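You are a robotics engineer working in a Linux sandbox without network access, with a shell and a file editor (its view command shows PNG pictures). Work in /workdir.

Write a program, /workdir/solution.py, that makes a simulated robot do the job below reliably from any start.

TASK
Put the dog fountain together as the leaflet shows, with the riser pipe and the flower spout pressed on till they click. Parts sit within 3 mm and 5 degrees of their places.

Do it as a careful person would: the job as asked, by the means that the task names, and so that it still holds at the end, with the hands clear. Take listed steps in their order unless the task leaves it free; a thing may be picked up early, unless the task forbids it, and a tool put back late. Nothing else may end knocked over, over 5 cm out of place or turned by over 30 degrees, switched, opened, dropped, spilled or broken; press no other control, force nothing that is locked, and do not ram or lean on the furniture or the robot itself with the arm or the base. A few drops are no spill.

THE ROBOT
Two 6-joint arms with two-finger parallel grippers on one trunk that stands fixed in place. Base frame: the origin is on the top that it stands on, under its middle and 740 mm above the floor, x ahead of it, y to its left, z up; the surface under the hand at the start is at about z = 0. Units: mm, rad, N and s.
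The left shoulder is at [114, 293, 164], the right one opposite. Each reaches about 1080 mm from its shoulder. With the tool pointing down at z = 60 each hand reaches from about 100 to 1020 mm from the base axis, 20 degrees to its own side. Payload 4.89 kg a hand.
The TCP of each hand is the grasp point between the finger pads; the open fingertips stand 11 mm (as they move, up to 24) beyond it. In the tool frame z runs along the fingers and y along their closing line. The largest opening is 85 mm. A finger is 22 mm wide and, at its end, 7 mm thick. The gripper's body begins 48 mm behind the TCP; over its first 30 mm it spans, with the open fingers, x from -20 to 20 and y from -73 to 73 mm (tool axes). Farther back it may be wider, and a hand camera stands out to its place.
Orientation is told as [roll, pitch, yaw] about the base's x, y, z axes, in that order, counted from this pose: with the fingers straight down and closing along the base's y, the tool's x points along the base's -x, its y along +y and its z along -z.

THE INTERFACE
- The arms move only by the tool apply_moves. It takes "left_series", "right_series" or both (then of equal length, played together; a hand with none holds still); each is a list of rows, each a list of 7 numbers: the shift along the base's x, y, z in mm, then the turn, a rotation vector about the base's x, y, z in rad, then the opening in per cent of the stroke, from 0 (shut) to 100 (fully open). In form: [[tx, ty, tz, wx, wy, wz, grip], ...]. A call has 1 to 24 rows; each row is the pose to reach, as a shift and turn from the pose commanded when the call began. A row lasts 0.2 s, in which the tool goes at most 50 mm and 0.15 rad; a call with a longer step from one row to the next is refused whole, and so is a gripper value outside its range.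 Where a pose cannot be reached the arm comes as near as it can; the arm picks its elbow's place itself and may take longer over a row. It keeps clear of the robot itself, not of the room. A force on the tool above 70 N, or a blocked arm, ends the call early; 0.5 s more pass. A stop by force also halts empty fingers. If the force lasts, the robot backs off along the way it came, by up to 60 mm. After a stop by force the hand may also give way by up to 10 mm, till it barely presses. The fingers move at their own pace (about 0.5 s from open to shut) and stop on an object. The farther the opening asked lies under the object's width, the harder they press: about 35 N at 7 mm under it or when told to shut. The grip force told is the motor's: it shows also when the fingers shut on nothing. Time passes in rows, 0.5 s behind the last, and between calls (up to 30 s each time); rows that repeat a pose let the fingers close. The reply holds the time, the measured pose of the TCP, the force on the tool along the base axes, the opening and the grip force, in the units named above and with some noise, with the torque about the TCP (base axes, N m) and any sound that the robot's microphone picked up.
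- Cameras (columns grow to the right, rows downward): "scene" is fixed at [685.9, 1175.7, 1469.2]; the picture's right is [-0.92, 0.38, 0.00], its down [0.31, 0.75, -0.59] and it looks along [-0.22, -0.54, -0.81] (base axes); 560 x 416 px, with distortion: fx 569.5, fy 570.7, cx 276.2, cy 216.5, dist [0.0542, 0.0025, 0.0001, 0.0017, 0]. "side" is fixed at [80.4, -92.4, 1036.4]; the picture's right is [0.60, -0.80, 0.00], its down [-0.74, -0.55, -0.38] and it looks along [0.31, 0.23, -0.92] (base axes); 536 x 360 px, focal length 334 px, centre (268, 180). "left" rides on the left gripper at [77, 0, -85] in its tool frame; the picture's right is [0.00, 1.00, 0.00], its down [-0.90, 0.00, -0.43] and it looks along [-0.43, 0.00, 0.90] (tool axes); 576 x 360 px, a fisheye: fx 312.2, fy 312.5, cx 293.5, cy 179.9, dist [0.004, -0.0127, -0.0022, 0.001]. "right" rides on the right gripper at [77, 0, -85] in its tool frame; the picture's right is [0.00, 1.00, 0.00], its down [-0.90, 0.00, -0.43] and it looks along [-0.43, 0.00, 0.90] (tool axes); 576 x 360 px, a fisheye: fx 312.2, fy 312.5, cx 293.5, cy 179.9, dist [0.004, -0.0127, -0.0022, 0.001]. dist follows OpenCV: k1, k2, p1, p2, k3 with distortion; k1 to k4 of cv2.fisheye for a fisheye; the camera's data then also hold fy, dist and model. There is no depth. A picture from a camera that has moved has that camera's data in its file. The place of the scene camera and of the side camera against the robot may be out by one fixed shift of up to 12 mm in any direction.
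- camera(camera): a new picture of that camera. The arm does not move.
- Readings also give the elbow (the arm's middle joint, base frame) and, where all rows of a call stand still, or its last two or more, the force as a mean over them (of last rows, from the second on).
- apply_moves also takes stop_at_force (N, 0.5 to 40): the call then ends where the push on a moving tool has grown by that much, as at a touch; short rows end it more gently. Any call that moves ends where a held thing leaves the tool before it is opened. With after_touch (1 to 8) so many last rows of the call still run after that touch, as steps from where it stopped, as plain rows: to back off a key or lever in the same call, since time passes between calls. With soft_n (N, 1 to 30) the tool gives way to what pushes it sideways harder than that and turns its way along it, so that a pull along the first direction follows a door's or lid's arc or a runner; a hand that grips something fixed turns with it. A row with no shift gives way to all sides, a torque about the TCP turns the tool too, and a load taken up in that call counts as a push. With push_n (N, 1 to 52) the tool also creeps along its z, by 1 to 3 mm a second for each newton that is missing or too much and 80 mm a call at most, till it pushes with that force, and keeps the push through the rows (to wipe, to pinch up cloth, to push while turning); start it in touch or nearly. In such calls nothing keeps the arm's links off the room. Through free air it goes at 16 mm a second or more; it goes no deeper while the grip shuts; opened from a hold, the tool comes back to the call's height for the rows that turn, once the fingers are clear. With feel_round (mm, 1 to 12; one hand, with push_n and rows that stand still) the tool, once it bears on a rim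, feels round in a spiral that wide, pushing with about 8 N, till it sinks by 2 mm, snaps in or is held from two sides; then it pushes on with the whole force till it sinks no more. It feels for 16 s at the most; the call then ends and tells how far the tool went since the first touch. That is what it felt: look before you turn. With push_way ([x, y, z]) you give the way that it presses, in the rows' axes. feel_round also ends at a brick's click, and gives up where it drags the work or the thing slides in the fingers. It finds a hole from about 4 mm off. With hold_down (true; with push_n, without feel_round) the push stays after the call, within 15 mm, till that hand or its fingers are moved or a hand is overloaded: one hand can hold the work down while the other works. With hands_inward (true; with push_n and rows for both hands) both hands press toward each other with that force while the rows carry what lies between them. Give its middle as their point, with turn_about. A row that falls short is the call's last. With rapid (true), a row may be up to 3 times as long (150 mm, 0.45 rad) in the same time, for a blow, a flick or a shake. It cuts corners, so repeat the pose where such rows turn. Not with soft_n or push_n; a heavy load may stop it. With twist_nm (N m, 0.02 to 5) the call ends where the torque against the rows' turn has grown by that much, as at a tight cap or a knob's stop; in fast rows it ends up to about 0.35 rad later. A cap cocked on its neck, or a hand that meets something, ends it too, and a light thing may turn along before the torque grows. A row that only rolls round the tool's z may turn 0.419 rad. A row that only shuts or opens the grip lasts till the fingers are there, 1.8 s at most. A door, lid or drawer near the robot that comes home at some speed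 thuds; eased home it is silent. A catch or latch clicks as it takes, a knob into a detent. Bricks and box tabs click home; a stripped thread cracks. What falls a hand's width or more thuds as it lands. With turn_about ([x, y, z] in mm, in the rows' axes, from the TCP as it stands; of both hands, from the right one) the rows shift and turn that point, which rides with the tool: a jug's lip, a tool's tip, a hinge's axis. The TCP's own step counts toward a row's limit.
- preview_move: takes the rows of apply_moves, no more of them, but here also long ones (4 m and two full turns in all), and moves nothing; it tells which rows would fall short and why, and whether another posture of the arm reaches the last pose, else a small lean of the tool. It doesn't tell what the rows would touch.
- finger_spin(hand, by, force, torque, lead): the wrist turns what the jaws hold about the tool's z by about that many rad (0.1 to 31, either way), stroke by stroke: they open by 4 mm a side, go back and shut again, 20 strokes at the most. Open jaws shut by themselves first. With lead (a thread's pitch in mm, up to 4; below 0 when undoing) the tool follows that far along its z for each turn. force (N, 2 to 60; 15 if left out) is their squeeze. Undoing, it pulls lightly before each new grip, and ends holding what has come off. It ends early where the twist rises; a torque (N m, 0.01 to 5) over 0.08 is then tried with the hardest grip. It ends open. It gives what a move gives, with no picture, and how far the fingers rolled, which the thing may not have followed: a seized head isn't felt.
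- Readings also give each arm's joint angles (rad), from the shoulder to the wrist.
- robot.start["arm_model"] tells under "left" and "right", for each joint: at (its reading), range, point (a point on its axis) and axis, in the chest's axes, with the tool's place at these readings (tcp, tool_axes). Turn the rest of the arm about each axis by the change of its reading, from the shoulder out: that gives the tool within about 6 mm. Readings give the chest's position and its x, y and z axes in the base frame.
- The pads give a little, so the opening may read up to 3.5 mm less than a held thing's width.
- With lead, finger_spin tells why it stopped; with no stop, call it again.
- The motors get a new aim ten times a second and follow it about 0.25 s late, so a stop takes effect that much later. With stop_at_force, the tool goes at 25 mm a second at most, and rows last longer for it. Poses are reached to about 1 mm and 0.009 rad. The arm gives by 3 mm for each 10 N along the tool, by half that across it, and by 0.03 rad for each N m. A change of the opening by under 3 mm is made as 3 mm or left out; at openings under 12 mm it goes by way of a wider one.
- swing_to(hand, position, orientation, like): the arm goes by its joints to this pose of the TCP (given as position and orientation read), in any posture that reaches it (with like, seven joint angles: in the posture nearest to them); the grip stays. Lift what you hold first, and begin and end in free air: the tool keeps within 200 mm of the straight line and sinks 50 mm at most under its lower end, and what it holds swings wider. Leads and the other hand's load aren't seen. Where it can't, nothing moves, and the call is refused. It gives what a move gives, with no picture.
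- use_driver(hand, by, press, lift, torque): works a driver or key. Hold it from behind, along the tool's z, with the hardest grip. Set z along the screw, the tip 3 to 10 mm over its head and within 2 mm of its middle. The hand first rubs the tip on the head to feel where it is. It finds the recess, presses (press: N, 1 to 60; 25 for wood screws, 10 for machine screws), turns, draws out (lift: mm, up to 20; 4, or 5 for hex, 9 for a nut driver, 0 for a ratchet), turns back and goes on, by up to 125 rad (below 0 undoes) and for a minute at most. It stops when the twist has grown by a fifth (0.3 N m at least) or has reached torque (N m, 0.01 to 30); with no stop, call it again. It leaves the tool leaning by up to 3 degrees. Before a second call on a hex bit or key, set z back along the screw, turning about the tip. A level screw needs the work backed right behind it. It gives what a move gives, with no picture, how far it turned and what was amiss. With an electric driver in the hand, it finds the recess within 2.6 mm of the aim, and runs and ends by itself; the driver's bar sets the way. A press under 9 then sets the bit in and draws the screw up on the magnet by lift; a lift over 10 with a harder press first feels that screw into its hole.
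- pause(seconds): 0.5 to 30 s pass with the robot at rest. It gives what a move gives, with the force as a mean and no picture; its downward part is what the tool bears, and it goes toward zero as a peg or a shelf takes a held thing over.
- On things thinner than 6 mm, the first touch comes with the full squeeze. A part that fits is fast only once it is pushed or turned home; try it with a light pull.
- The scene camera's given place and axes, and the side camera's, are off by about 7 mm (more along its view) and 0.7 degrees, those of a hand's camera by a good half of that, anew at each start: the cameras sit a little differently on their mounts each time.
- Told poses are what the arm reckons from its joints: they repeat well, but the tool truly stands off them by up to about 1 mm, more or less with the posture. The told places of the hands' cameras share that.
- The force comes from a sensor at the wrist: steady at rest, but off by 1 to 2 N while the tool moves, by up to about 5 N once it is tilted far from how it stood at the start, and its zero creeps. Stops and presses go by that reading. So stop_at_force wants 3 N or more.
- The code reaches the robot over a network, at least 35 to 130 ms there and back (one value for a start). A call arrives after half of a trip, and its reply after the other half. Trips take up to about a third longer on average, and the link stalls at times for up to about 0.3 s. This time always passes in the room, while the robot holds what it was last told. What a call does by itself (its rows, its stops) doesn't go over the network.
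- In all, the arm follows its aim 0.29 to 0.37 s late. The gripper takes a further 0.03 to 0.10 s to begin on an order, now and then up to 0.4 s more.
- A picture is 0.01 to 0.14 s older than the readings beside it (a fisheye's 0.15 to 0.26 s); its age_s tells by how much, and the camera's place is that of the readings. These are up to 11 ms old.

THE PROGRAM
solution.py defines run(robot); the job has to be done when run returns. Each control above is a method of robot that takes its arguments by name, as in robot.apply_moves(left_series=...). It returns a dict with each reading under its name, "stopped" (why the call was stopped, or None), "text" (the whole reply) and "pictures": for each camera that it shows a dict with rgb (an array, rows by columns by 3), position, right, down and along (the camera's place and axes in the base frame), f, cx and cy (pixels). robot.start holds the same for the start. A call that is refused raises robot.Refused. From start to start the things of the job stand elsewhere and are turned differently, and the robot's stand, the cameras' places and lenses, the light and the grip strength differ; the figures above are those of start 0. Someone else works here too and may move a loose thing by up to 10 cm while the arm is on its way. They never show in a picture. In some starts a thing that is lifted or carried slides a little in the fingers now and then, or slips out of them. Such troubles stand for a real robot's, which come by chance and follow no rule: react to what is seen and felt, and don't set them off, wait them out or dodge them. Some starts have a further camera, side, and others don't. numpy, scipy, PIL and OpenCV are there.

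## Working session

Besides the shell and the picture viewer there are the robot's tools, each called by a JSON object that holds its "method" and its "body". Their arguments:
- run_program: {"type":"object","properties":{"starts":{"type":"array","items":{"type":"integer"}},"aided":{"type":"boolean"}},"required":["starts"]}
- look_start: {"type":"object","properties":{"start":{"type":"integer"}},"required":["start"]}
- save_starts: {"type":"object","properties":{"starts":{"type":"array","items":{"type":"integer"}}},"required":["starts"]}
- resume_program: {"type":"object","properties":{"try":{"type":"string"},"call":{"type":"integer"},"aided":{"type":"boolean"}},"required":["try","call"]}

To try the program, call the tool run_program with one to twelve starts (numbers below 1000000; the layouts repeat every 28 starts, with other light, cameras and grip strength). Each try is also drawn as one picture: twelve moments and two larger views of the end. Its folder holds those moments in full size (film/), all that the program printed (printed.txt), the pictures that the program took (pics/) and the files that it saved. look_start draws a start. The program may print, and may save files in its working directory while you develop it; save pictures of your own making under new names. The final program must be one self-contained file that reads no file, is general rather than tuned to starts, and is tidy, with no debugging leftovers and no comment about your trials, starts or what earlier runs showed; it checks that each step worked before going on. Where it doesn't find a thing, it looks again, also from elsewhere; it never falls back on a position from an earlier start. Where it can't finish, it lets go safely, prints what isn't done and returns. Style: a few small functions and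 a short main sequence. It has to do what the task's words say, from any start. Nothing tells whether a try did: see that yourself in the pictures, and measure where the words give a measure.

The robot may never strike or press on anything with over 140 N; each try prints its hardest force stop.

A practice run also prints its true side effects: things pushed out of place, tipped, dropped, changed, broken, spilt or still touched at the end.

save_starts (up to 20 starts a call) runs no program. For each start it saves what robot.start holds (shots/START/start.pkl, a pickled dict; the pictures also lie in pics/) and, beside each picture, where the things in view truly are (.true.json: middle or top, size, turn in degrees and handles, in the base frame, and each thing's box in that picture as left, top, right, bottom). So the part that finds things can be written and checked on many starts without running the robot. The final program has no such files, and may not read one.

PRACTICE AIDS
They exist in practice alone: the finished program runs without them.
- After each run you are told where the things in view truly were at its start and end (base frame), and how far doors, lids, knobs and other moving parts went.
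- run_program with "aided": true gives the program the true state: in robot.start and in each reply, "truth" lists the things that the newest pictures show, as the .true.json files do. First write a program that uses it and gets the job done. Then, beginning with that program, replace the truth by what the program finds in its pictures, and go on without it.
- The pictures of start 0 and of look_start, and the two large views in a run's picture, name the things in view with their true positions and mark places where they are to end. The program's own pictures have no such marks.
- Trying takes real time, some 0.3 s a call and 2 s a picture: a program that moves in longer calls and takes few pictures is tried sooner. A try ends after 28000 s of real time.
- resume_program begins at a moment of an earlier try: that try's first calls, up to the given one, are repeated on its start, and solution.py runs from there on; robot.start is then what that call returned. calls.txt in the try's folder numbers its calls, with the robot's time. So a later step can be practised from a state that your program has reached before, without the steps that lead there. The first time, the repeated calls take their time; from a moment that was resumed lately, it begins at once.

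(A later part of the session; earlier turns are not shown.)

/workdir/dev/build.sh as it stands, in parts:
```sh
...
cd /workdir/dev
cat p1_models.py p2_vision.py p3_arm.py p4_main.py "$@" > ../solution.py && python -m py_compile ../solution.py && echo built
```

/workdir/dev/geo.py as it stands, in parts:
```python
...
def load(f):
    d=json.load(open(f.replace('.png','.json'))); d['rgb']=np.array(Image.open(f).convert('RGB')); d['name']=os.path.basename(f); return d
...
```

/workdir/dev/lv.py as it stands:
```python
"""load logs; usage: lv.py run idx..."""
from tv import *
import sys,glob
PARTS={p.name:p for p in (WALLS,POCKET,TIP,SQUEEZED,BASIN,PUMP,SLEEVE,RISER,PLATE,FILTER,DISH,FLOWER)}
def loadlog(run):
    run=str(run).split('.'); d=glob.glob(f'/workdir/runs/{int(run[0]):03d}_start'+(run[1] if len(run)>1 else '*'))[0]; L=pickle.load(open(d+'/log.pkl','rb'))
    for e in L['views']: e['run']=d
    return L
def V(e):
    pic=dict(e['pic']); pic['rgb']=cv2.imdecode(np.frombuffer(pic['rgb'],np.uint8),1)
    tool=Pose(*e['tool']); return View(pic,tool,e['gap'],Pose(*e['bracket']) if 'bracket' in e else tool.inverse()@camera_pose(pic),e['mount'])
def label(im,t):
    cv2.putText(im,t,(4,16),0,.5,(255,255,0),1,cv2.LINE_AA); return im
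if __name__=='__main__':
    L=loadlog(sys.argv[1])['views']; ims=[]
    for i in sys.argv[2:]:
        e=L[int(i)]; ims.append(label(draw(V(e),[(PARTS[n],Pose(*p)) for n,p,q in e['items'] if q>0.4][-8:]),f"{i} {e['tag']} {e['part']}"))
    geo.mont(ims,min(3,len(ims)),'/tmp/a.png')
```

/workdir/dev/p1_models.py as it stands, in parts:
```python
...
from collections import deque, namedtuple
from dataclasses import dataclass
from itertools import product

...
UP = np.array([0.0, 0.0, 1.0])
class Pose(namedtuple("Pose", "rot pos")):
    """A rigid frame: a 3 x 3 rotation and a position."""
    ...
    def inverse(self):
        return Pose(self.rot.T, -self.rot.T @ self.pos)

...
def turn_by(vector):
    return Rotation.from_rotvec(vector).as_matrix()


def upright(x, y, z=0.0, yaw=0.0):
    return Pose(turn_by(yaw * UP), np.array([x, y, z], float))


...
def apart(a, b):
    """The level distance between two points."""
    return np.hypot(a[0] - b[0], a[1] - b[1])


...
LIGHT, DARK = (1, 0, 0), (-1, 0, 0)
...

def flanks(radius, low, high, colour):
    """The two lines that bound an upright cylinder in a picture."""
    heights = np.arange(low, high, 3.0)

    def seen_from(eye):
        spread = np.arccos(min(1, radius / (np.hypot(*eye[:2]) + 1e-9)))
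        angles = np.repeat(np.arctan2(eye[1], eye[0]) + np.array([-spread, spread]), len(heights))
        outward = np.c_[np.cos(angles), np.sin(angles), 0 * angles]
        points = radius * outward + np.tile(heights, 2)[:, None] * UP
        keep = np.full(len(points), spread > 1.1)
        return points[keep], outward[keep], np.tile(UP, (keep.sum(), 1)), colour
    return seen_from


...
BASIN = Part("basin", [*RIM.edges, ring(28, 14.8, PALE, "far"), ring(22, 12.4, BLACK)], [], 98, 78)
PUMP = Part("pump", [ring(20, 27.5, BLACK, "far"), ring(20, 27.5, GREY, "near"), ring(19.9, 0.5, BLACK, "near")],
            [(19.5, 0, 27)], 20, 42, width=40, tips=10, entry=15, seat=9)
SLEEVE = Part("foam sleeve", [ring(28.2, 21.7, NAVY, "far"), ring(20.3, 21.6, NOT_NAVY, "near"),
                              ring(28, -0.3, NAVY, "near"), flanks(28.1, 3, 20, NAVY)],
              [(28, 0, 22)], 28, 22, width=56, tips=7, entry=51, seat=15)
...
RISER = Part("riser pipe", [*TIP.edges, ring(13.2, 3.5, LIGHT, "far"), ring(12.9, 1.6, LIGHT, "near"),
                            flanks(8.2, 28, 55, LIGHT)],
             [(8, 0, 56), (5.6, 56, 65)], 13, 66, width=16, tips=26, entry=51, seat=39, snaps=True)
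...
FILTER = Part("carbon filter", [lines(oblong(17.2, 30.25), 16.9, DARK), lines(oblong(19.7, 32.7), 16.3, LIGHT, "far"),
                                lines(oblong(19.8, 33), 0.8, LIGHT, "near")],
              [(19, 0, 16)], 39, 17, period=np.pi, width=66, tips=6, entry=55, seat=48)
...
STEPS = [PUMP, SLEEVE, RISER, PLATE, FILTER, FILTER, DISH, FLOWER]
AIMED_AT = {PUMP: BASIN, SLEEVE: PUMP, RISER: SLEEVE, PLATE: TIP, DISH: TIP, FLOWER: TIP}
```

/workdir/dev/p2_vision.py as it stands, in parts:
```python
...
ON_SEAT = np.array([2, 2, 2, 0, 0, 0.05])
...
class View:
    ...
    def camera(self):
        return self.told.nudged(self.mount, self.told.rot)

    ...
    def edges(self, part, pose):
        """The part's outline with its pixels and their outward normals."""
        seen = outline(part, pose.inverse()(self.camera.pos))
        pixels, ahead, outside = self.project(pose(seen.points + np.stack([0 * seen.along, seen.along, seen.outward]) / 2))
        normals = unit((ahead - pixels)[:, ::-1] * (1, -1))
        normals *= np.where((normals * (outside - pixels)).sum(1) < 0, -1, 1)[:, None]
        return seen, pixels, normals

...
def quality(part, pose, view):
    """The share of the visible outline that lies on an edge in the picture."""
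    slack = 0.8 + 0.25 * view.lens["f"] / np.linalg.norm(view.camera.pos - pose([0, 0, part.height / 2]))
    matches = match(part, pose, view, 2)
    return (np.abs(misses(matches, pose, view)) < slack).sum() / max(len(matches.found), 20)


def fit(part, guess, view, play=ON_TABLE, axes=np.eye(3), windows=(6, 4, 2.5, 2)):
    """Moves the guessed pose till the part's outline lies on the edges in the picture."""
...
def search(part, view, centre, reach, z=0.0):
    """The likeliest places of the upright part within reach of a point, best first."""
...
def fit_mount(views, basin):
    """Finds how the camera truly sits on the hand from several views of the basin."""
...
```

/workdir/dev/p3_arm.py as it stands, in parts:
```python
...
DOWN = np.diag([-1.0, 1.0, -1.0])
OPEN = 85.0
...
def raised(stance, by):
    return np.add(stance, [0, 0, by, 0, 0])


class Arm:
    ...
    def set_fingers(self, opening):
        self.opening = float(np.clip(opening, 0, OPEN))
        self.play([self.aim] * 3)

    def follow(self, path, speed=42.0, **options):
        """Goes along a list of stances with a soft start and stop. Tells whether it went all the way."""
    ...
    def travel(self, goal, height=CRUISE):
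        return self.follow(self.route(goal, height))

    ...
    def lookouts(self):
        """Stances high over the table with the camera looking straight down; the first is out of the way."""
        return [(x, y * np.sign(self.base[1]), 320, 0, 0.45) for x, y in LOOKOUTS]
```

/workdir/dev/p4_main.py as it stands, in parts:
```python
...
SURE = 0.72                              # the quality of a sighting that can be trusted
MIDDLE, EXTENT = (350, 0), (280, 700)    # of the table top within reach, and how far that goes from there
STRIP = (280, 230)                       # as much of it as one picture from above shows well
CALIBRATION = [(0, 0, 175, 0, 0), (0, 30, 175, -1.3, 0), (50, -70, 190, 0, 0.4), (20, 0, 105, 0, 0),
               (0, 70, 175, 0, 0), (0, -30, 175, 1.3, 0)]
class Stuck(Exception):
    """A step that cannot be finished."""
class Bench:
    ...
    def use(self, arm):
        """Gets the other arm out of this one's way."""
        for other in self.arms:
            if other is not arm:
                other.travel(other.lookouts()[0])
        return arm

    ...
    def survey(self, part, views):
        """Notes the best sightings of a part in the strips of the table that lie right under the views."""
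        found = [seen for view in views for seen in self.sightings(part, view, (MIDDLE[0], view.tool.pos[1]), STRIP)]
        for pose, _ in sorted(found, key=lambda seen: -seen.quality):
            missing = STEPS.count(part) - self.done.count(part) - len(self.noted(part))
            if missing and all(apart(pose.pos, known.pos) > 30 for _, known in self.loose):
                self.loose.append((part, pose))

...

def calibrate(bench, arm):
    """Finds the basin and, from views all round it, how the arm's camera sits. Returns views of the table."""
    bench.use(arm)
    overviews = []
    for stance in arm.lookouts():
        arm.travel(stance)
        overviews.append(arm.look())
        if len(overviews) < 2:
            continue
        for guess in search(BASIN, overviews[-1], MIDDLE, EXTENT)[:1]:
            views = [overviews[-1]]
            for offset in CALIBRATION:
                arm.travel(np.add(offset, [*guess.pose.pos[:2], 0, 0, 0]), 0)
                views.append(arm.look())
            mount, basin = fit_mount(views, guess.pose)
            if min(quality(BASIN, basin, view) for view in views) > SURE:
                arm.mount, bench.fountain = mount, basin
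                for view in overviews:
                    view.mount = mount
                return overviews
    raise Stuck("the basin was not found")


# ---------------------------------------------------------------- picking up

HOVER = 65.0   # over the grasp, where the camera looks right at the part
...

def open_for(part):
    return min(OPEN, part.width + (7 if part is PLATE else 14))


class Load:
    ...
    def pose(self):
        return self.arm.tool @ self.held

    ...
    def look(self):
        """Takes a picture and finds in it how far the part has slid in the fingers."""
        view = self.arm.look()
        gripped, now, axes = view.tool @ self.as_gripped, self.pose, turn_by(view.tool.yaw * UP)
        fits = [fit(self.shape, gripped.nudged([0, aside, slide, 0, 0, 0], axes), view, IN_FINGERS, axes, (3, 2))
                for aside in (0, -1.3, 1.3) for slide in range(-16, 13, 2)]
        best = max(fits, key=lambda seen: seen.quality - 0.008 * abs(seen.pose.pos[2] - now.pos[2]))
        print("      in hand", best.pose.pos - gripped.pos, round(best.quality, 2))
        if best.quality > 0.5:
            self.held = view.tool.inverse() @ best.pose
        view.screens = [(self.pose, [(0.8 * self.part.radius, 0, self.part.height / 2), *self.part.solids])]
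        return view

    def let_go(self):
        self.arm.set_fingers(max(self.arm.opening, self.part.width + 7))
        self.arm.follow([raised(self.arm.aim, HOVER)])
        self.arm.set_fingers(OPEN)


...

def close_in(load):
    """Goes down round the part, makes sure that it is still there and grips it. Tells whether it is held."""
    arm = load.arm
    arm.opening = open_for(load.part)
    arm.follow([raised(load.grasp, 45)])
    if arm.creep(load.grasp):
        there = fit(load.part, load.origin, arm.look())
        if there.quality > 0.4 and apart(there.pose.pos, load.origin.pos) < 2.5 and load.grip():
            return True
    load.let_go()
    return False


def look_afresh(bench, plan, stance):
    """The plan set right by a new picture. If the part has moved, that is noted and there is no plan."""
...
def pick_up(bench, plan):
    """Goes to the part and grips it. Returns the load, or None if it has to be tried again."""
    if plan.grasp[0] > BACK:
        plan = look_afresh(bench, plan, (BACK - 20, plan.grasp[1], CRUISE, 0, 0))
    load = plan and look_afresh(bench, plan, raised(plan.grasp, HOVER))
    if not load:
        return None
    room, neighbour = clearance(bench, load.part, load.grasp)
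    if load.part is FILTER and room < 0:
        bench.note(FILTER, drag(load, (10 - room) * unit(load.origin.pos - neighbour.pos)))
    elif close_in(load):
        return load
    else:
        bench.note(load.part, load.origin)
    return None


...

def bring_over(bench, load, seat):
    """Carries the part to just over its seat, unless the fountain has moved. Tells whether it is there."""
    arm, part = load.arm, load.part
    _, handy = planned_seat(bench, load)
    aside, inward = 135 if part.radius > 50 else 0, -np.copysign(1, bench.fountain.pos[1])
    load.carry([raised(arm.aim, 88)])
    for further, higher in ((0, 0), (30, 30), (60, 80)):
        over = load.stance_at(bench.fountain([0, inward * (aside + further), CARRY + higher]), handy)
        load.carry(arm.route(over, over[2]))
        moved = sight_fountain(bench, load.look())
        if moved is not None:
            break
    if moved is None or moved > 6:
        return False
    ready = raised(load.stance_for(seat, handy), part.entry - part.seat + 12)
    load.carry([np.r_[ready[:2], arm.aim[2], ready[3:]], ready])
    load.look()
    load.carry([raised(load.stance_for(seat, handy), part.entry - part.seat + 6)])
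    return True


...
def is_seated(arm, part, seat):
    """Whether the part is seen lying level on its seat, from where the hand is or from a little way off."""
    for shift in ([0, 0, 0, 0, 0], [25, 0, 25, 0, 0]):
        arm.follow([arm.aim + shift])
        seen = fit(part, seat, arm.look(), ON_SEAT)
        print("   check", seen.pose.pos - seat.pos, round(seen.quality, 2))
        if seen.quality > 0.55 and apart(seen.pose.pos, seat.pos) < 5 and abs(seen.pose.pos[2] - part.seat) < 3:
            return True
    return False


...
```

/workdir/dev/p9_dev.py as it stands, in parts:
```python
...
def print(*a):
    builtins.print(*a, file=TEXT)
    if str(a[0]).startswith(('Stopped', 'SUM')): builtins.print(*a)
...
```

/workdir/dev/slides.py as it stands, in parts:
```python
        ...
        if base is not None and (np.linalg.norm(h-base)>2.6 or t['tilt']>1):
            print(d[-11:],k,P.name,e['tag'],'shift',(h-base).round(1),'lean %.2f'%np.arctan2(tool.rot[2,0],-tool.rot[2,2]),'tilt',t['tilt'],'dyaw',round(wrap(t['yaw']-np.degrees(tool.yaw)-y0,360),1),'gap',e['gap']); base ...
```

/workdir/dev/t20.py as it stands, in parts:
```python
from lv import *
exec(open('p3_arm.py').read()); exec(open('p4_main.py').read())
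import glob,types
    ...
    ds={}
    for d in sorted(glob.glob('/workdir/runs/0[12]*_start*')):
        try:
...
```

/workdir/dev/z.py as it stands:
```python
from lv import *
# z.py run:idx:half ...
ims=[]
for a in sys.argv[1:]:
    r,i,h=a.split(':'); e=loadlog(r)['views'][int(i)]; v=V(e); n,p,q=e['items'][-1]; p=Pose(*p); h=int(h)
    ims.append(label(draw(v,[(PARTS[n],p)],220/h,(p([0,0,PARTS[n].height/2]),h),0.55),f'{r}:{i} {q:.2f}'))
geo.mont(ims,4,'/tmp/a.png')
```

View /tmp/a.png

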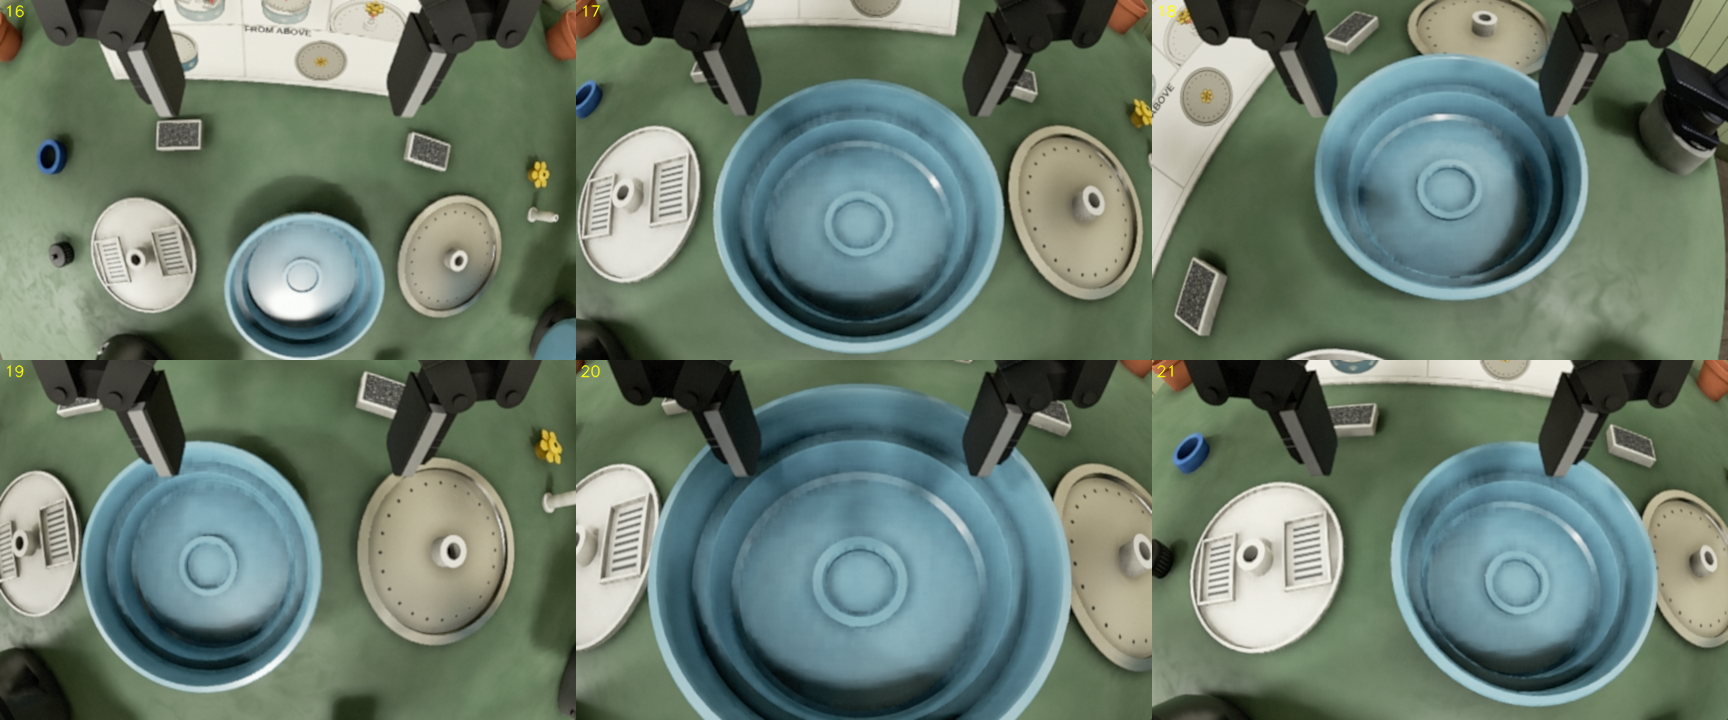

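```bash
cd /workdir/dev; grep -h "mount" ../runs/024_start{18,21,28,29,31}/log.txt | cut -c1-170; cat > t22.py <<'E'
from lv import *
import glob
for d in sorted(glob.glob('/workdir/runs/0[12]*_start*')):
    try: L=pickle.load(open(d+'/log.pkl','rb'))['views']
    except: continue
    prev=None
    for e in L:
        if not e['truth'] or not e['part']: continue
        tool=Pose(*e['tool'])
        ts=[t for t in e['truth'] if e['part'] in t['name']]
        if not ts: continue
        t=min(ts,key=lambda t:np.linalg.norm(np.subtract(t['centre'],tool.pos)))
        rel=tool.inverse()(np.array(t['centre'],float))
        if e['tag']=='close_in': prev=rel
        elif e['tag']=='bring_over' and prev is not None:
            dl=rel-prev; prev=None; lean=np.arctan2(tool.rot[2,0],-tool.rot[2,2])
            if (np.hypot(dl[0],dl[2])>1.6 or t['tilt']>1) and np.linalg.norm(dl)<30: print(d[-11:],e['part'][:14].ljust(14),'lean %.2f'%lean,'tool xyz',dl.round(1),'tilt',t['tilt'])
E
python t22.py; cat x_harness.py; cat mkx.py; sed -n '218,229p' ../runs/024_start33/calls.txt
```

```text
   mount [ 4.91  0.69 -7.37  0.23 -8.57  4.  ] [257.11 132.4    0.  ] [0.72, 1.0, 0.97, 1.0, 0.88, 0.99, 0.98] [([257.0, 132.0, 39.0], -89.0, 0, [0.0, 78.0])]
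   mount [ 1.28  1.27 -4.42 -2.94  3.98  1.03] [256.61 132.05   0.  ] [0.71, 1.0, 0.99, 0.98, 0.87, 1.0, 0.94] [([257.0, 132.0, 39.0], -89.0, 0, [0.0, 78.0])]
   mount [ 1.34  1.06 -4.41 -3.55  4.22  0.62] [256.49 132.3    0.  ] [0.99, 0.99, 0.95, 0.99, 0.88, 0.99, 0.93] [([257.0, 132.0, 39.0], -89.0, 0, [0.0, 78.0])]
   mount [ -1.43  -0.99  -3.77 -10.49  -3.55  -1.62] [279.1  137.89   0.  ] [0.69, 0.98, 0.99, 0.96, 0.85, 0.97, 0.99] [([279.0, 138.0, 39.0], -88.0, 0, [0.0, 78.0])]
   mount [-1.97 -0.62 -3.94 -7.67 -2.16  2.91] [278.78 137.88   0.  ] [0.99, 0.99, 1.0, 0.96, 0.86, 1.0, 0.98] [([279.0, 138.0, 39.0], -88.0, 0, [0.0, 78.0])]
   mount [ 2.1  -3.33 -2.27 -8.43 -2.59  9.57] [279.19 138.35   0.  ] [0.76, 1.0, 0.97, 0.99, 0.87, 1.0, 0.97] [([279.0, 138.0, 39.0], -88.0, 0, [0.0, 78.0])]
   mount [-1.02  2.   -0.72 -1.64 -4.42 -2.88] [297.76 142.39   0.  ] [0.71, 1.0, 0.99, 0.97, 0.86, 0.96, 0.97] [([298.0, 142.0, 39.0], -91.0, 0, [0.0, 78.0])]
   mount [-1.83  2.67 -0.98  1.92 -2.71  0.84] [297.69 142.23   0.  ] [0.99, 0.98, 0.99, 0.98, 0.84, 0.98, 0.99] [([298.0, 142.0, 39.0], -91.0, 0, [0.0, 78.0])]
   mount [ 0.55  0.75 -2.47 -3.05 -8.33 -4.  ] [399.91 599.73   0.  ] [0.33, 0.08, 0.12, 0.13, 0.16, 0.12, 0.15] [([298.0, 142.0, 39.0], -91.0, 0, [0.0, 78.0])]
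   mount [-0.62  0.99 13.42 -9.7  -8.11 -2.3 ] [297.72 142.33   0.  ] [1.0, 0.98, 1.0, 0.96, 0.86, 0.98, 0.98] [([298.0, 142.0, 39.0], -91.0, 0, [0.0, 78.0])]
   mount [ 0.04 -2.62 -2.43 -1.45 -1.56  4.71] [253.85 142.94   0.  ] [0.68, 0.97, 0.91, 0.98, 0.86, 0.96, 0.99] [([254.0, 143.0, 39.0], -99.0, 0, [0.0, 78.0])]
   mount [-0.77 -2.96 -2.57 -2.48  2.08  4.15] [253.67 143.19   0.  ] [0.99, 1.0, 0.94, 0.99, 0.84, 0.98, 1.0] [([254.0, 143.0, 39.0], -99.0, 0, [0.0, 78.0])]
   mount [ 1.55 -4.77 -2.18 -0.07 -2.98  3.65] [253.38 143.07   0.  ] [0.77, 0.99, 0.99, 1.0, 0.89, 1.0, 0.98] [([254.0, 143.0, 39.0], -99.0, 0, [0.0, 78.0])]
   mount [ 4.23 -0.81 -2.86 -1.47 -5.97 -8.95] [254.42 129.4    0.  ] [0.7, 0.99, 0.97, 0.98, 0.9, 0.99, 0.97] [([254.0, 129.0, 39.0], -89.0, 0, [0.0, 78.0])]
   mount [ 4.17 -0.06 -3.04  1.21 -5.05 -9.69] [254.36 129.55   0.  ] [0.93, 0.97, 0.96, 0.98, 0.86, 1.0, 0.95] [([254.0, 129.0, 39.0], -89.0, 0, [0.0, 78.0])]
   mount [-0.77  2.74  1.6   1.8  -1.24 -2.3 ] [253.93 129.06   0.  ] [0.72, 0.98, 0.97, 0.99, 0.87, 1.0, 0.93] [([254.0, 129.0, 39.0], -89.0, 0, [0.0, 78.0])]
023_start14 carbon filter  lean -0.00 tool xyz [-0.2 -0.2  5.2] tilt 1
023_start14 flower spout   lean -0.00 tool xyz [0.9 1.4 6.3] tilt 0
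023_start15 pump           lean 0.12 tool xyz [-0.7  0.6  6.4] tilt 0
023_start15 carbon filter  lean -0.00 tool xyz [ 0.6 -1.5  4.9] tilt 1
023_start15 carbon filter  lean -0.01 tool xyz [ 0.7 -1.2  7.6] tilt 1
023_start16 flower spout   lean 0.00 tool xyz [-0.  -0.1  5.6] tilt 0
023_start17 pump           lean 0.12 tool xyz [-1.3 -1.1  3.2] tilt 0
023_start18 riser pipe     lean 0.12 tool xyz [ 0.2  0.9 -1.8] tilt 0
023_start19 carbon filter  lean 0.01 tool xyz [-1.5 -0.4  1.6] tilt 0
023_start20 foam sleeve    lean 0.00 tool xyz [0.6 0.9 1.6] tilt 0
023_start21 foam sleeve    lean 0.00 tool xyz [ 1.9 -0.7  1.4] tilt 0
023_start22 carbon filter  lean -0.00 tool xyz [ 1.8 -0.1  0.1] tilt 0
023_start22 flower spout   lean 0.00 tool xyz [-0.9  2.4  0.3] tilt 2
023_start23 foam sleeve    lean -0.01 tool xyz [0.  0.4 3.9] tilt 1
023_start23 flower spout   lean -0.00 tool xyz [ 1.1 -0.4  1.2] tilt 0
024_start18 riser pipe     lean 0.12 tool xyz [ 0.7  0.9 -4.2] tilt 0
024_start18 filter plate   lean 0.12 tool xyz [-1.7 -0.2  0. ] tilt 0
024_start21 filter plate   lean 0.24 tool xyz [ 1.8 -0.5  0.5] tilt 0
024_start24 riser pipe     lean 0.36 tool xyz [-0.8  0.1 -2.5] tilt 1
024_start24 carbon filter  lean 0.01 tool xyz [ 0.6 -0.1  6.2] tilt 1
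024_start25 foam sleeve    lean 0.00 tool xyz [ 0.6 -0.5  1.8] tilt 0
024_start26 riser pipe     lean 0.36 tool xyz [ 0.  -0.4 -3.1] tilt 1
024_start26 filter plate   lean 0.13 tool xyz [-1.7 -0.2  0.1] tilt 0
024_start28 foam sleeve    lean 0.01 tool xyz [0.6 0.1 1.7] tilt 0
024_start33 carbon filter  lean 0.00 tool xyz [-0.7  0.2  3.4] tilt 0


def resumed(robot, mounts, fountain):
    for name in ('camera', 'apply_moves', 'preview_move', 'pause', 'swing_to'):
        def wrapped(_f=getattr(robot, name), _n=name, **k):
            CALLS[0] += 1
            r = _f(**k)
            if _n == 'camera': TRUTH[0] = r.get('truth', [])
            return r
        setattr(robot, name, wrapped)
    if 'arm_model' not in robot.start:
        robot.start['arm_model'] = {'left': {'point': [[60, 420, 0]]}, 'right': {'point': [[60, -420, 0]]}}
    bench = Bench(robot)
    for arm, m in zip(bench.arms, mounts): arm.mount = np.array(m) * [1, 1, 1, 1e-3, 1e-3, 1e-3]
    bench.fountain = upright(*fountain)
    return bench
"""mkx.py run.start call : prints the state for a resume"""
from lv import *
L=loadlog(sys.argv[1])['views']; call=int(sys.argv[2])
m=[[x['mount'] for x in L if x['side']==s and x['mount'].any()][-1] for s in ('left','right')]
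e=[x for x in L if x['call']<=call][-1]
b=[t for t in e['truth'] if 'basin' in t['name']] or [t for x in L if x['call']<=call for t in x['truth'] if 'basin' in t['name']][-1:]
print('MOUNTS =',[(x*[1,1,1,1e3,1e3,1e3]).round(2).tolist() for x in m],'; FOUNT =',b[0]['centre'][:2])
218 336.9 s apply_moves
219 336.9 s camera
220 341.9 s apply_moves
221 343.6 s apply_moves
222 346.5 s apply_moves
223 348.1 s apply_moves
224 348.1 s preview_move
225 348.1 s preview_move
226 351.5 s apply_moves
227 354.6 s apply_moves
228 354.7 s camera
229 358.3 s apply_moves
```

```bash
cd /workdir/dev; grep -h -A1 "calibrate" ../runs/02[34]_start*/log.txt | grep "search.*basin" | sed 's/.*basin//' | cut -c1-120 | awk '{print}' | sort -t, -k4 | head -70 | cut -c1-110 | column -c 230; cat > ../solution.py <<'E'
def run(robot):
    r = robot.camera(camera='scene')
    print([(t['name'], t['centre'], t['yaw']) for t in r['truth'] if 'basin' in t['name']], robot.start['left_position'])
    for rows in ([[0, 0, 0, 0, 0, 0, 16.5]],):
        pass
E
```

```text
bash: column: command not found
```

{"method": "resume_program", "body": {"try": "024_start33", "call": 223, "aided": true}}

```text
start 33: the program ran to its end; ended at 348 s after 1 calls; force stops 0; side effects: none; picture: runs/026_start33/film.png
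truly, at the start (base frame, mm): fountain basin middle [296.0, 143.0, 39.0], turned -85.0 degrees; cordless pump middle [202.0, 559.0, 21.0], turned -81.0 degrees; foam sleeve middle [461.0, 447.0, 11.0], turned -106.0 degrees; filter plate middle [256.0, 380.0, 11.0], turned -70.0 degrees; carbon filter middle [431.0, 323.0, 9.0], turned -39.0 degrees; carbon filter middle [495.0, 24.0, 9.0], turned -6.0 degrees; drinking dish middle [288.0, -93.0, 11.0], turned -85.0 degrees; riser pipe middle [122.0, -110.0, 33.0], turned -169.0 degrees; flower spout middle [481.0, -240.0, 17.0], turned -172.0 degrees; leaflet middle [645.0, 131.0, 133.0], turned -87.0 degrees; clay flowerpot middle [665.0, 730.0, 44.0], turned 180.0 degrees
truly, at the end (base frame, mm): fountain basin middle [288.0, 149.0, 39.0], turned -93.0 degrees; cordless pump middle [287.0, 149.0, 30.0], turned -89.0 degrees; foam sleeve middle [287.0, 149.0, 26.0], turned -114.0 degrees; filter plate middle [287.0, 150.0, 56.0], turned -98.0 degrees; carbon filter middle [360.0, 317.0, 9.0], turned -37.0 degrees; carbon filter middle [279.0, 99.0, 57.0], turned 82.0 degrees; drinking dish middle [288.0, -93.0, 11.0], turned -85.0 degrees; riser pipe middle [287.0, 149.0, 72.0], turned -144.0 degrees; flower spout middle [481.0, -240.0, 17.0], turned -172.0 degrees; leaflet middle [645.0, 131.0, 133.0], turned -87.0 degrees; clay flowerpot middle [675.0, -410.0, 44.0], turned 180.0 degrees
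[('fountain basin', [288.0, 149.0, 39.0], -93.0)] [360.6, 317.2, 104.8]
```

{"method": "resume_program", "body": {"try": "024_start33", "call": 220, "aided": true}}

```text
start 33: the program ran to its end; ended at 342 s after 1 calls; force stops 0; side effects: none; picture: runs/027_start33/film.png
truly, at the start (base frame, mm): fountain basin middle [296.0, 143.0, 39.0], turned -85.0 degrees; cordless pump middle [202.0, 559.0, 21.0], turned -81.0 degrees; foam sleeve middle [461.0, 447.0, 11.0], turned -106.0 degrees; filter plate middle [256.0, 380.0, 11.0], turned -70.0 degrees; carbon filter middle [431.0, 323.0, 9.0], turned -39.0 degrees; carbon filter middle [495.0, 24.0, 9.0], turned -6.0 degrees; drinking dish middle [288.0, -93.0, 11.0], turned -85.0 degrees; riser pipe middle [122.0, -110.0, 33.0], turned -169.0 degrees; flower spout middle [481.0, -240.0, 17.0], turned -172.0 degrees; leaflet middle [645.0, 131.0, 133.0], turned -87.0 degrees; clay flowerpot middle [665.0, 730.0, 44.0], turned 180.0 degrees
truly, at the end (base frame, mm): fountain basin middle [288.0, 149.0, 39.0], turned -93.0 degrees; cordless pump middle [287.0, 149.0, 30.0], turned -89.0 degrees; foam sleeve middle [287.0, 149.0, 26.0], turned -114.0 degrees; filter plate middle [287.0, 150.0, 56.0], turned -98.0 degrees; carbon filter middle [345.0, 277.0, 9.0], turned -37.0 degrees; carbon filter middle [279.0, 99.0, 57.0], turned 82.0 degrees; drinking dish middle [288.0, -93.0, 11.0], turned -85.0 degrees; riser pipe middle [287.0, 149.0, 72.0], turned -144.0 degrees; flower spout middle [481.0, -240.0, 17.0], turned -172.0 degrees; leaflet middle [645.0, 131.0, 133.0], turned -87.0 degrees; clay flowerpot middle [675.0, -410.0, 44.0], turned 180.0 degrees
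[('fountain basin', [288.0, 149.0, 39.0], -93.0)] [344.4, 276.0, 52.8]
```

```bash
cd /workdir/dev; grep -h -A1 "calibrate" ../runs/02[34]_start*/log.txt | grep "search.*basin" | python -c "
import sys,re
print([[(round(float(a)),round(float(b)),float(q)) for a,b,q in re.findall(r'\[([-\d.]+), ([-\d.]+)\], [-\d.]+, ([\d.]+)',l)][:2] for l in sys.stdin])"; ls ../runs/027_start33/ ../runs/027_start33/pics
```

```text
[[(271, 144, 0.75)], [(263, 136, 0.64)], [(303, 128, 0.51)], [(300, 133, 0.93)], [(225, 147, 0.91), (118, 369, 0.43)], [(231, 137, 0.44)], [(299, 139, 0.75)], [(304, 136, 0.73)], [(297, 134, 0.61)], [(296, 137, 0.95)], [(257, 128, 0.66)], [(234, 176, 0.74), (294, 359, 0.42)], [(233, 177, 0.81)], [(295, 151, 0.89)], [(292, 140, 0.99)], [(300, 97, 0.63)], [(204, 99, 0.67), (272, 396, 0.44)], [(202, 102, 0.7)], [(277, 140, 0.82)], [(280, 136, 1.0)], [(247, 145, 0.99)], [(245, 136, 0.67)], [(247, 133, 0.42)], [(337, 576, 0.45)], [(250, 153, 0.52)], [(257, 146, 0.93)], [(255, 141, 0.96)], [(256, 128, 0.67)], [(255, 129, 0.7), (111, -360, 0.46)], [(254, 129, 0.91)], [(276, 141, 0.79), (135, 384, 0.46)], [(276, 139, 0.95)], [(280, 136, 0.81), (121, -360, 0.45)], [(251, 94, 0.74)], [(248, 88, 0.7), (122, -388, 0.47)], [(255, 152, 0.59), (138, 373, 0.51)], [(253, 151, 0.61), (277, 368, 0.44)], [(247, 145, 0.68)], [(251, 108, 0.64), (92, 376, 0.43)], [(261, 96, 0.68)], [(258, 135, 0.73), (133, 374, 0.42)], [(258, 134, 0.92)], [(260, 138, 0.75)], [(296, 147, 0.77)], [(296, 145, 1.0), (299, 382, 0.43)], [(400, 605, 0.44)], [(294, 150, 0.42)], [(254, 142, 0.72)], [(255, 142, 0.91), (251, 434, 0.42)], [(258, 142, 0.79)], [(275, 150, 0.75), (457, 273, 0.53)], [(273, 139, 0.46), (102, -372, 0.43)], [(257, 128, 0.69), (443, 288, 0.43)], [(257, 126, 0.93)], [(251, 130, 0.76)],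 [(282, 146, 0.84)], [(284, 143, 0.65), (121, -359, 0.44)], [(292, 145, 0.78), (124, 379, 0.5)], [(293, 141, 0.99)], [(297, 143, 0.72)]]
../runs/027_start33/:
calls.txt
film
film.png
pics
printed.txt
solution.py

../runs/027_start33/pics:
254_scene.json
254_scene.png
```

{"method": "resume_program", "body": {"try": "024_start33", "call": 219, "aided": true}}

```text
start 33: the program ran to its end; ended at 337 s after 1 calls; force stops 0; side effects: df basin is still touched; picture: runs/028_start33/film.png
truly, at the start (base frame, mm): fountain basin middle [296.0, 143.0, 39.0], turned -85.0 degrees; cordless pump middle [202.0, 559.0, 21.0], turned -81.0 degrees; foam sleeve middle [461.0, 447.0, 11.0], turned -106.0 degrees; filter plate middle [256.0, 380.0, 11.0], turned -70.0 degrees; carbon filter middle [431.0, 323.0, 9.0], turned -39.0 degrees; carbon filter middle [495.0, 24.0, 9.0], turned -6.0 degrees; drinking dish middle [288.0, -93.0, 11.0], turned -85.0 degrees; riser pipe middle [122.0, -110.0, 33.0], turned -169.0 degrees; flower spout middle [481.0, -240.0, 17.0], turned -172.0 degrees; leaflet middle [645.0, 131.0, 133.0], turned -87.0 degrees; clay flowerpot middle [665.0, 730.0, 44.0], turned 180.0 degrees
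truly, at the end (base frame, mm): fountain basin middle [296.0, 143.0, 39.0], turned -85.0 degrees; cordless pump middle [296.0, 143.0, 30.0], turned -81.0 degrees; foam sleeve middle [296.0, 143.0, 26.0], turned -105.0 degrees; filter plate middle [295.0, 143.0, 56.0], turned -90.0 degrees; carbon filter middle [345.0, 277.0, 9.0], turned -37.0 degrees; carbon filter middle [295.0, 91.0, 57.0], turned 90.0 degrees; drinking dish middle [288.0, -93.0, 11.0], turned -85.0 degrees; riser pipe middle [296.0, 143.0, 72.0], turned -135.0 degrees; flower spout middle [481.0, -240.0, 17.0], turned -172.0 degrees; leaflet middle [645.0, 131.0, 133.0], turned -87.0 degrees; clay flowerpot middle [675.0, -410.0, 44.0], turned 180.0 degrees
[('fountain basin', [296.0, 143.0, 39.0], -85.0)] [344.6, 276.8, 88.8]
```

View /workdir/runs/027_start33/pics/254_scene.png

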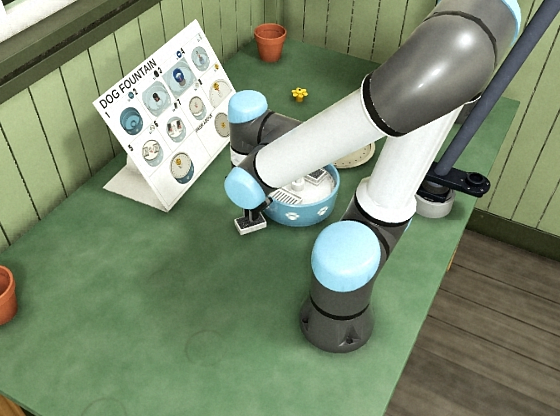

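```bash
cd /workdir/dev; cat > t23.py <<'E'
from lv import *
import glob
from multiprocessing import Pool
def job(d):
    L=pickle.load(open(d+'/log.pkl','rb'))['views']; out=[]
    for e in L:
        if e['tag']=='calibrate' and e['tool'][1][2]>300 and abs(e['tool'][1][1])<400:
            e['mount']=np.zeros(6); v=V(e); b=[t for t in e['truth'] if 'basin' in t['name']][0]['centre']
            S=[s for z in (-14,-7,0,7,14) for s in search(BASIN,v,(300,0),(170,500),z)]
            t=[s for s in S if apart(s.pose.pos,b)<30]; f=[s.quality for s in S if apart(s.pose.pos,b)>=30]
            t=max(t,key=lambda s:s.quality) if t else None
            out.append((d[-11:],e['side'],(round(t.quality,2),t.pose.pos[2],round(apart(t.pose.pos,b))) if t else None,round(max(f),2)))
    return out
if __name__=='__main__':
    with Pool(2) as P:
        R=[o for r in P.map(job,sorted(glob.glob('/workdir/runs/02[34]_start*'))) for o in r]
    print(sorted(float(r[2][0]) if r[2] else 0 for r in R)); print(sorted(float(r[3]) for r in R)[-10:]); print([r for r in R if not r[2] or r[2][0]<0.75 or r[2][2]>15])
E
time OMP_NUM_THREADS=1 python t23.py
```

```text
[0.68, 0.69, 0.7, 0.7, 0.7, 0.72, 0.74, 0.75, 0.75, 0.75, 0.76, 0.77, 0.77, 0.78, 0.79, 0.8, 0.8, 0.8, 0.81, 0.81, 0.81, 0.82, 0.83, 0.83, 0.84, 0.84, 0.86, 0.88, 0.88, 0.89, 0.9, 0.91, 0.91, 0.91, 0.91, 0.91, 0.91, 0.92, 0.92, 0.92, 0.93, 0.93, 0.94, 0.96, 0.96, 0.96, 0.96, 0.97, 0.98, 0.98, 0.98, 0.98, 0.98, 0.99, 0.99, 0.99, 0.99, 1.0, 1.0, 1.0]
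[0.46, 0.46, 0.46, 0.48, 0.48, 0.5, 0.51, 0.54, 0.54, 0.55]
[('023_start15', 'left', (np.float64(0.74), np.float64(14.0), 3), np.float64(0.32)), ('023_start22', 'left', (np.float64(0.72), np.float64(7.0), 4), np.float64(0.42)), ('024_start18', 'left', (np.float64(0.7), np.float64(0.0), 4), np.float64(0.5)), ('024_start25', 'left', (np.float64(0.69), np.float64(-7.0), 9), np.float64(0.36)), ('024_start26', 'left', (np.float64(0.68), np.float64(0.0), 2), np.float64(0.34)), ('024_start31', 'right', (np.float64(0.7), np.float64(0.0), 3), np.float64(0.46)), ('024_start32', 'left', (np.float64(0.7), np.float64(-7.0), 2), np.float64(0.45))]
real	1m1.660s
user	1m58.627s
sys	0m0.404s
```

```bash
cd /workdir/dev; python z.py 24.24:30:45 24.24:35:70 24.26:33:45 24.24:40:45 24.31:$(grep -m1 "is_seated left" <(sed -n '/===== carbon/,$p' ../runs/024_start31/log.txt) | awk '{print $3}'):80 24.32:$(grep -m1 "is_seated left" ../runs/024_start32/log.txt | awk '{print $3}'):60 24.26:$(grep -m1 "is_seated left" ../runs/024_start26/log.txt | awk '{print $3}'):60; grep -h "search.*riser pipe" ../runs/02[34]_start*/log.txt | sed 's/.*pipe//' | awk -F'[,)]' '{printf "%s",$4}'
```

```text
 0.69 0.85 0.97 0.8 1.0 0.79 0.95 0.84 0.99 0.89 0.96 0.91 0.95 0.88 1.0 0.89 0.77 0.84 1.0 0.82 1.0 0.88 0.99 0.77 0.99 0.43 1.0 0.42 0.53 0.48 0.91 0.87 0.83 0.57 0.47 0.47 1.0 0.87 0.98 0.36 0.55 0.72 0.72 0.39 0.93 0.73 0.6 0.88 0.88 0.45 0.64 1.0 0.74 1.0 0.47 0.63 0.82 0.85 0.88 0.78 0.46 0.52 0.54 1.0 0.89 0.74 0.57 0.47 0.63 0.5 0.99 0.91 0.81 1.0 0.47 0.6 0.99 0.66 0.84 0.47 0.52 0.96 0.64 0.79 0.95 0.41 0.47 0.96 0.74 0.76 0.57 0.68 0.97 0.46 0.41 0.89 0.49 0.47 1.0
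```

View /tmp/a.png

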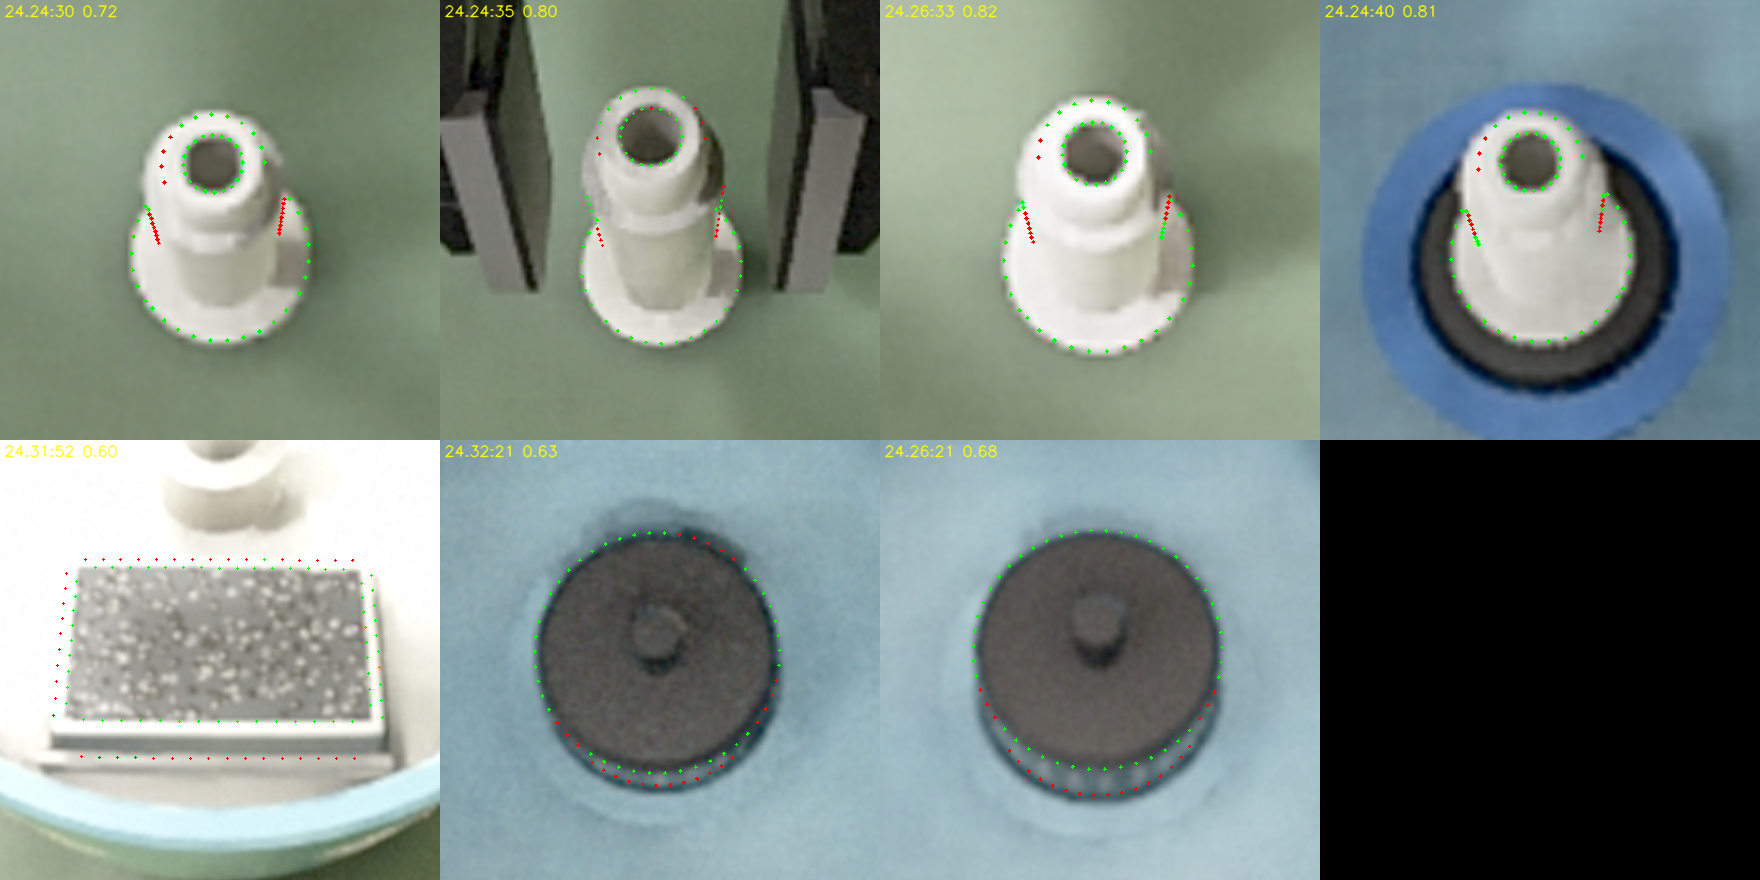

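```bash
cd /workdir/dev; python - <<'E'
def sub(f,a,b):
    s=open(f).read(); assert s.count(a)==1,(f,a,s.count(a)); open(f,'w').write(s.replace(a,b))
sub('p1_models.py','from dataclasses import dataclass\n','from dataclasses import dataclass, replace\n')
sub('p1_models.py','''def flanks(radius, low, high, colour):
    """The two lines that bound an upright cylinder in a picture."""''','''def flanks(radius, low, high, colour, foot=0.0):
    """The two lines that bound an upright cylinder in a picture, where its foot does not lie behind them."""''')
sub('p1_models.py','''        keep = np.full(len(points), spread > 1.1)
''','''        keep = (spread > 1.1) & (points[:, 2] * np.hypot(*eye[:2]) > foot * (eye[2] - points[:, 2]))
''')
sub('p1_models.py','flanks(8.2, 28, 55, LIGHT)]','flanks(8.2, 28, 55, LIGHT, foot=13)]')
sub('p1_models.py','''AIMED_AT = {PUMP: BASIN, SLEEVE: PUMP, RISER''','''SUNK = {PUMP: replace(PUMP, edges=PUMP.edges[:2]), FILTER: replace(FILTER, edges=FILTER.edges[:1])}  # only the top shows
AIMED_AT = {PUMP: BASIN, SLEEVE: SUNK[PUMP], RISER''')
sub('p4_main.py','seen = fit(part, seat, arm.look(), ON_SEAT)','seen = fit(SUNK.get(part, part), seat, arm.look(), ON_SEAT)')
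# slide along the tool
sub('p4_main.py','self.pose, turn_by(view.tool.yaw * UP)','self.pose, view.tool.rot @ DOWN')
# basin search
s=open('p4_main.py').read()
a=s.index('def calibrate'); b=s.index('# ---------------------------------------------------------------- picking up')
s=s[:a]+'''def spot_basin(view):
    """Roughly where a camera that is not yet calibrated sees the basin, or None."""
    found = [seen for z in (-14, -7, 0, 7, 14) for seen in search(BASIN, view, *BASIN_AREA, z)]
    best = max(found, key=lambda seen: seen.quality)
    return upright(*best.pose.pos[:2]) if best.quality > 0.58 else None


def calibrate(bench, arm):
    """Finds the basin and, from views all round it, how the arm's camera sits. Returns views of the table."""
    bench.use(arm).travel(arm.lookouts()[0])
    overviews = [arm.look()]
    for stance in 2 * arm.lookouts()[1:]:
        arm.travel(stance)
        overviews.append(arm.look())
        guess, views = spot_basin(overviews[-1]), []
        if not guess:
            continue
        for offset in CALIBRATION:
            arm.travel(np.add(offset, [*guess.pos[:2], 0, 0, 0]), 0)
            views.append(arm.look())
        mount, basin = fit_mount([overviews[-1], *views], guess)
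        if min(quality(BASIN, basin, view) for view in views) > SURE:
            arm.mount, bench.fountain = mount, basin
            for view in overviews:
                view.mount = mount
            return overviews
    raise Stuck("the basin was not found")


'''+s[b:]
open('p4_main.py','w').write(s)
sub('p4_main.py','''MIDDLE, EXTENT = (350, 0), (280, 700)    # of the table top within reach, and how far that goes from there
STRIP = (280, 230)                       # as much of it as one picture from above shows well
''','''BASIN_AREA = (300, 0), (170, 500)        # middle and half extent of the table top that both arms reach
STRIP = (280, 230)                       # half extent of what one picture from a lookout shows well
''')
sub('p4_main.py','(MIDDLE[0], view.tool.pos[1]), STRIP)','view.camera.pos + [20, 0, 0], STRIP)')
# hover
sub('p4_main.py','''def open_for(part):''','''def hovering(stance):
    """Over a stance, with the open fingers above the basin's rim."""
    return raised(stance, max(HOVER, BASIN.height + 24 - stance[2]))


def open_for(part):''')
sub('p4_main.py','self.arm.follow([raised(self.arm.aim, HOVER)])\n        self.arm.set_fingers(OPEN)','self.arm.follow([hovering(self.arm.aim)])\n        self.arm.set_fingers(OPEN)')
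sub('p4_main.py','look_afresh(bench, plan, raised(plan.grasp, HOVER))','look_afresh(bench, plan, hovering(plan.grasp))')
E
cat > t24.py <<'E'
from lv import *
import glob
R={}
for d in sorted(glob.glob('/workdir/runs/02[34]_start*')):
    L=pickle.load(open(d+'/log.pkl','rb'))['views']
    for e in L:
        if not e['items']: continue
        n,p,q=e['items'][-1]; p=Pose(*p)
        if e['tag']=='is_seated' and n in('pump','carbon filter','riser pipe'):
            P=PARTS[n]; f=fit(SUNK.get(P,P),upright(*(p.pos[:2]+[.7,-.7]),P.seat,p.yaw),V(e),ON_SEAT); R.setdefault('seat '+n,[]).append((f.quality,q,f.pose.pos[2]-P.seat,apart(f.pose.pos,p.pos)))
        if e['tag']=='find_seat' and n=='pump':
            f=search(SUNK[PUMP],V(e),p.pos,5,9)[0]; t=[t for t in e['truth'] if 'pump' in t['name']][0]['centre']; R.setdefault('aim '+n,[]).append((f.quality,q,*(f.pose.pos-t)[:2],*(p.pos-t)[:2]))
        if e['tag'] in('pick_up','look_afresh','close_in') and n=='riser pipe':
            f=fit(RISER,p,V(e)); R.setdefault(e['tag']+n,[]).append((f.quality,q,apart(f.pose.pos,p.pos)))
for k,v in R.items(): v=np.array(v); print(k,len(v),'mean',v.mean(0).round(2),'sd',v.std(0).round(2),'min',v.min(0).round(2),'max',v.max(0).round(2), np.sort(v[:,0])[:6].round(2))
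E
python t24.py; python -c "
from lv import *
e=loadlog('24.29')['views'][16]; print(V(e).camera.pos)"; sed -i 's/^from lv import \*/from lv import */' t11.py; cat t11.py
```

```text
seat pump 24 mean [ 0.95  0.72 -0.63  0.17] sd [0.05 0.04 0.41 0.18] min [ 0.78  0.63 -1.32  0.01] max [1.   0.84 0.48 0.61] [0.78 0.9  0.9  0.9  0.92 0.92]
aim pump 30 mean [ 0.99  0.77 -0.14 -0.24 -0.25 -0.24] sd [0.02 0.06 0.78 0.63 0.81 0.63] min [ 0.96  0.7  -1.29 -1.87 -1.53 -1.9 ] max [1.   0.87 1.7  1.04 1.64 1.03] [0.96 0.96 0.96 0.96 0.96 0.98]
pick_upriser pipe 12 mean [0.98 0.96 0.01] sd [0.02 0.06 0.01] min [0.95 0.77 0.  ] max [1.   1.   0.03] [0.95 0.97 0.97 0.99 0.99 0.99]
close_inriser pipe 25 mean [0.8  0.78 0.01] sd [0.12 0.1  0.  ] min [0.52 0.52 0.  ] max [0.97 0.93 0.01] [0.52 0.61 0.64 0.65 0.65 0.68]
seat riser pipe 24 mean [0.98 0.95 0.98 0.03] sd [0.02 0.08 0.37 0.02] min [0.93 0.7  0.28 0.  ] max [1.   1.   1.76 0.07] [0.93 0.95 0.95 0.97 0.97 0.97]
seat carbon filter 52 mean [0.96 0.76 0.08 0.21] sd [0.13 0.11 0.42 0.43] min [ 0.35  0.29 -0.69  0.02] max [1.   0.84 1.4  2.69] [0.35 0.46 0.52 0.83 0.98 1.  ]
look_afreshriser pipe 14 mean [0.98 0.92 0.01] sd [0.02 0.1  0.01] min [0.93 0.72 0.  ] max [1.   1.   0.03] [0.93 0.95 0.96 0.96 0.96 0.97]
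[392.253 172.593 431.02 ]
from lv import *
ims=[]
for a in sys.argv[1:]:
    r,i=a.split(':'); e=loadlog(r)['views'][int(i)]; v=V(e); n,p,q=[x for x in e['items'] if x[2]==1.0][0]; p=Pose(*p); P=PARTS[n]
    s2=fit(P,p,v,np.array([3,3,3,0,0,0.05]),windows=(3,2,2)); print(a,quality(P,p,v),'free',(v.tool.inverse()@s2.pose).pos-(v.tool.inverse()@p).pos,s2.pose.yaw-p.yaw,s2.quality)
    ims.append(label(draw(v,[(P,p)],3,(p([0,0,10]),130),0.9),f'{a}'))
geo.mont(ims,2,'/tmp/a.png')
```

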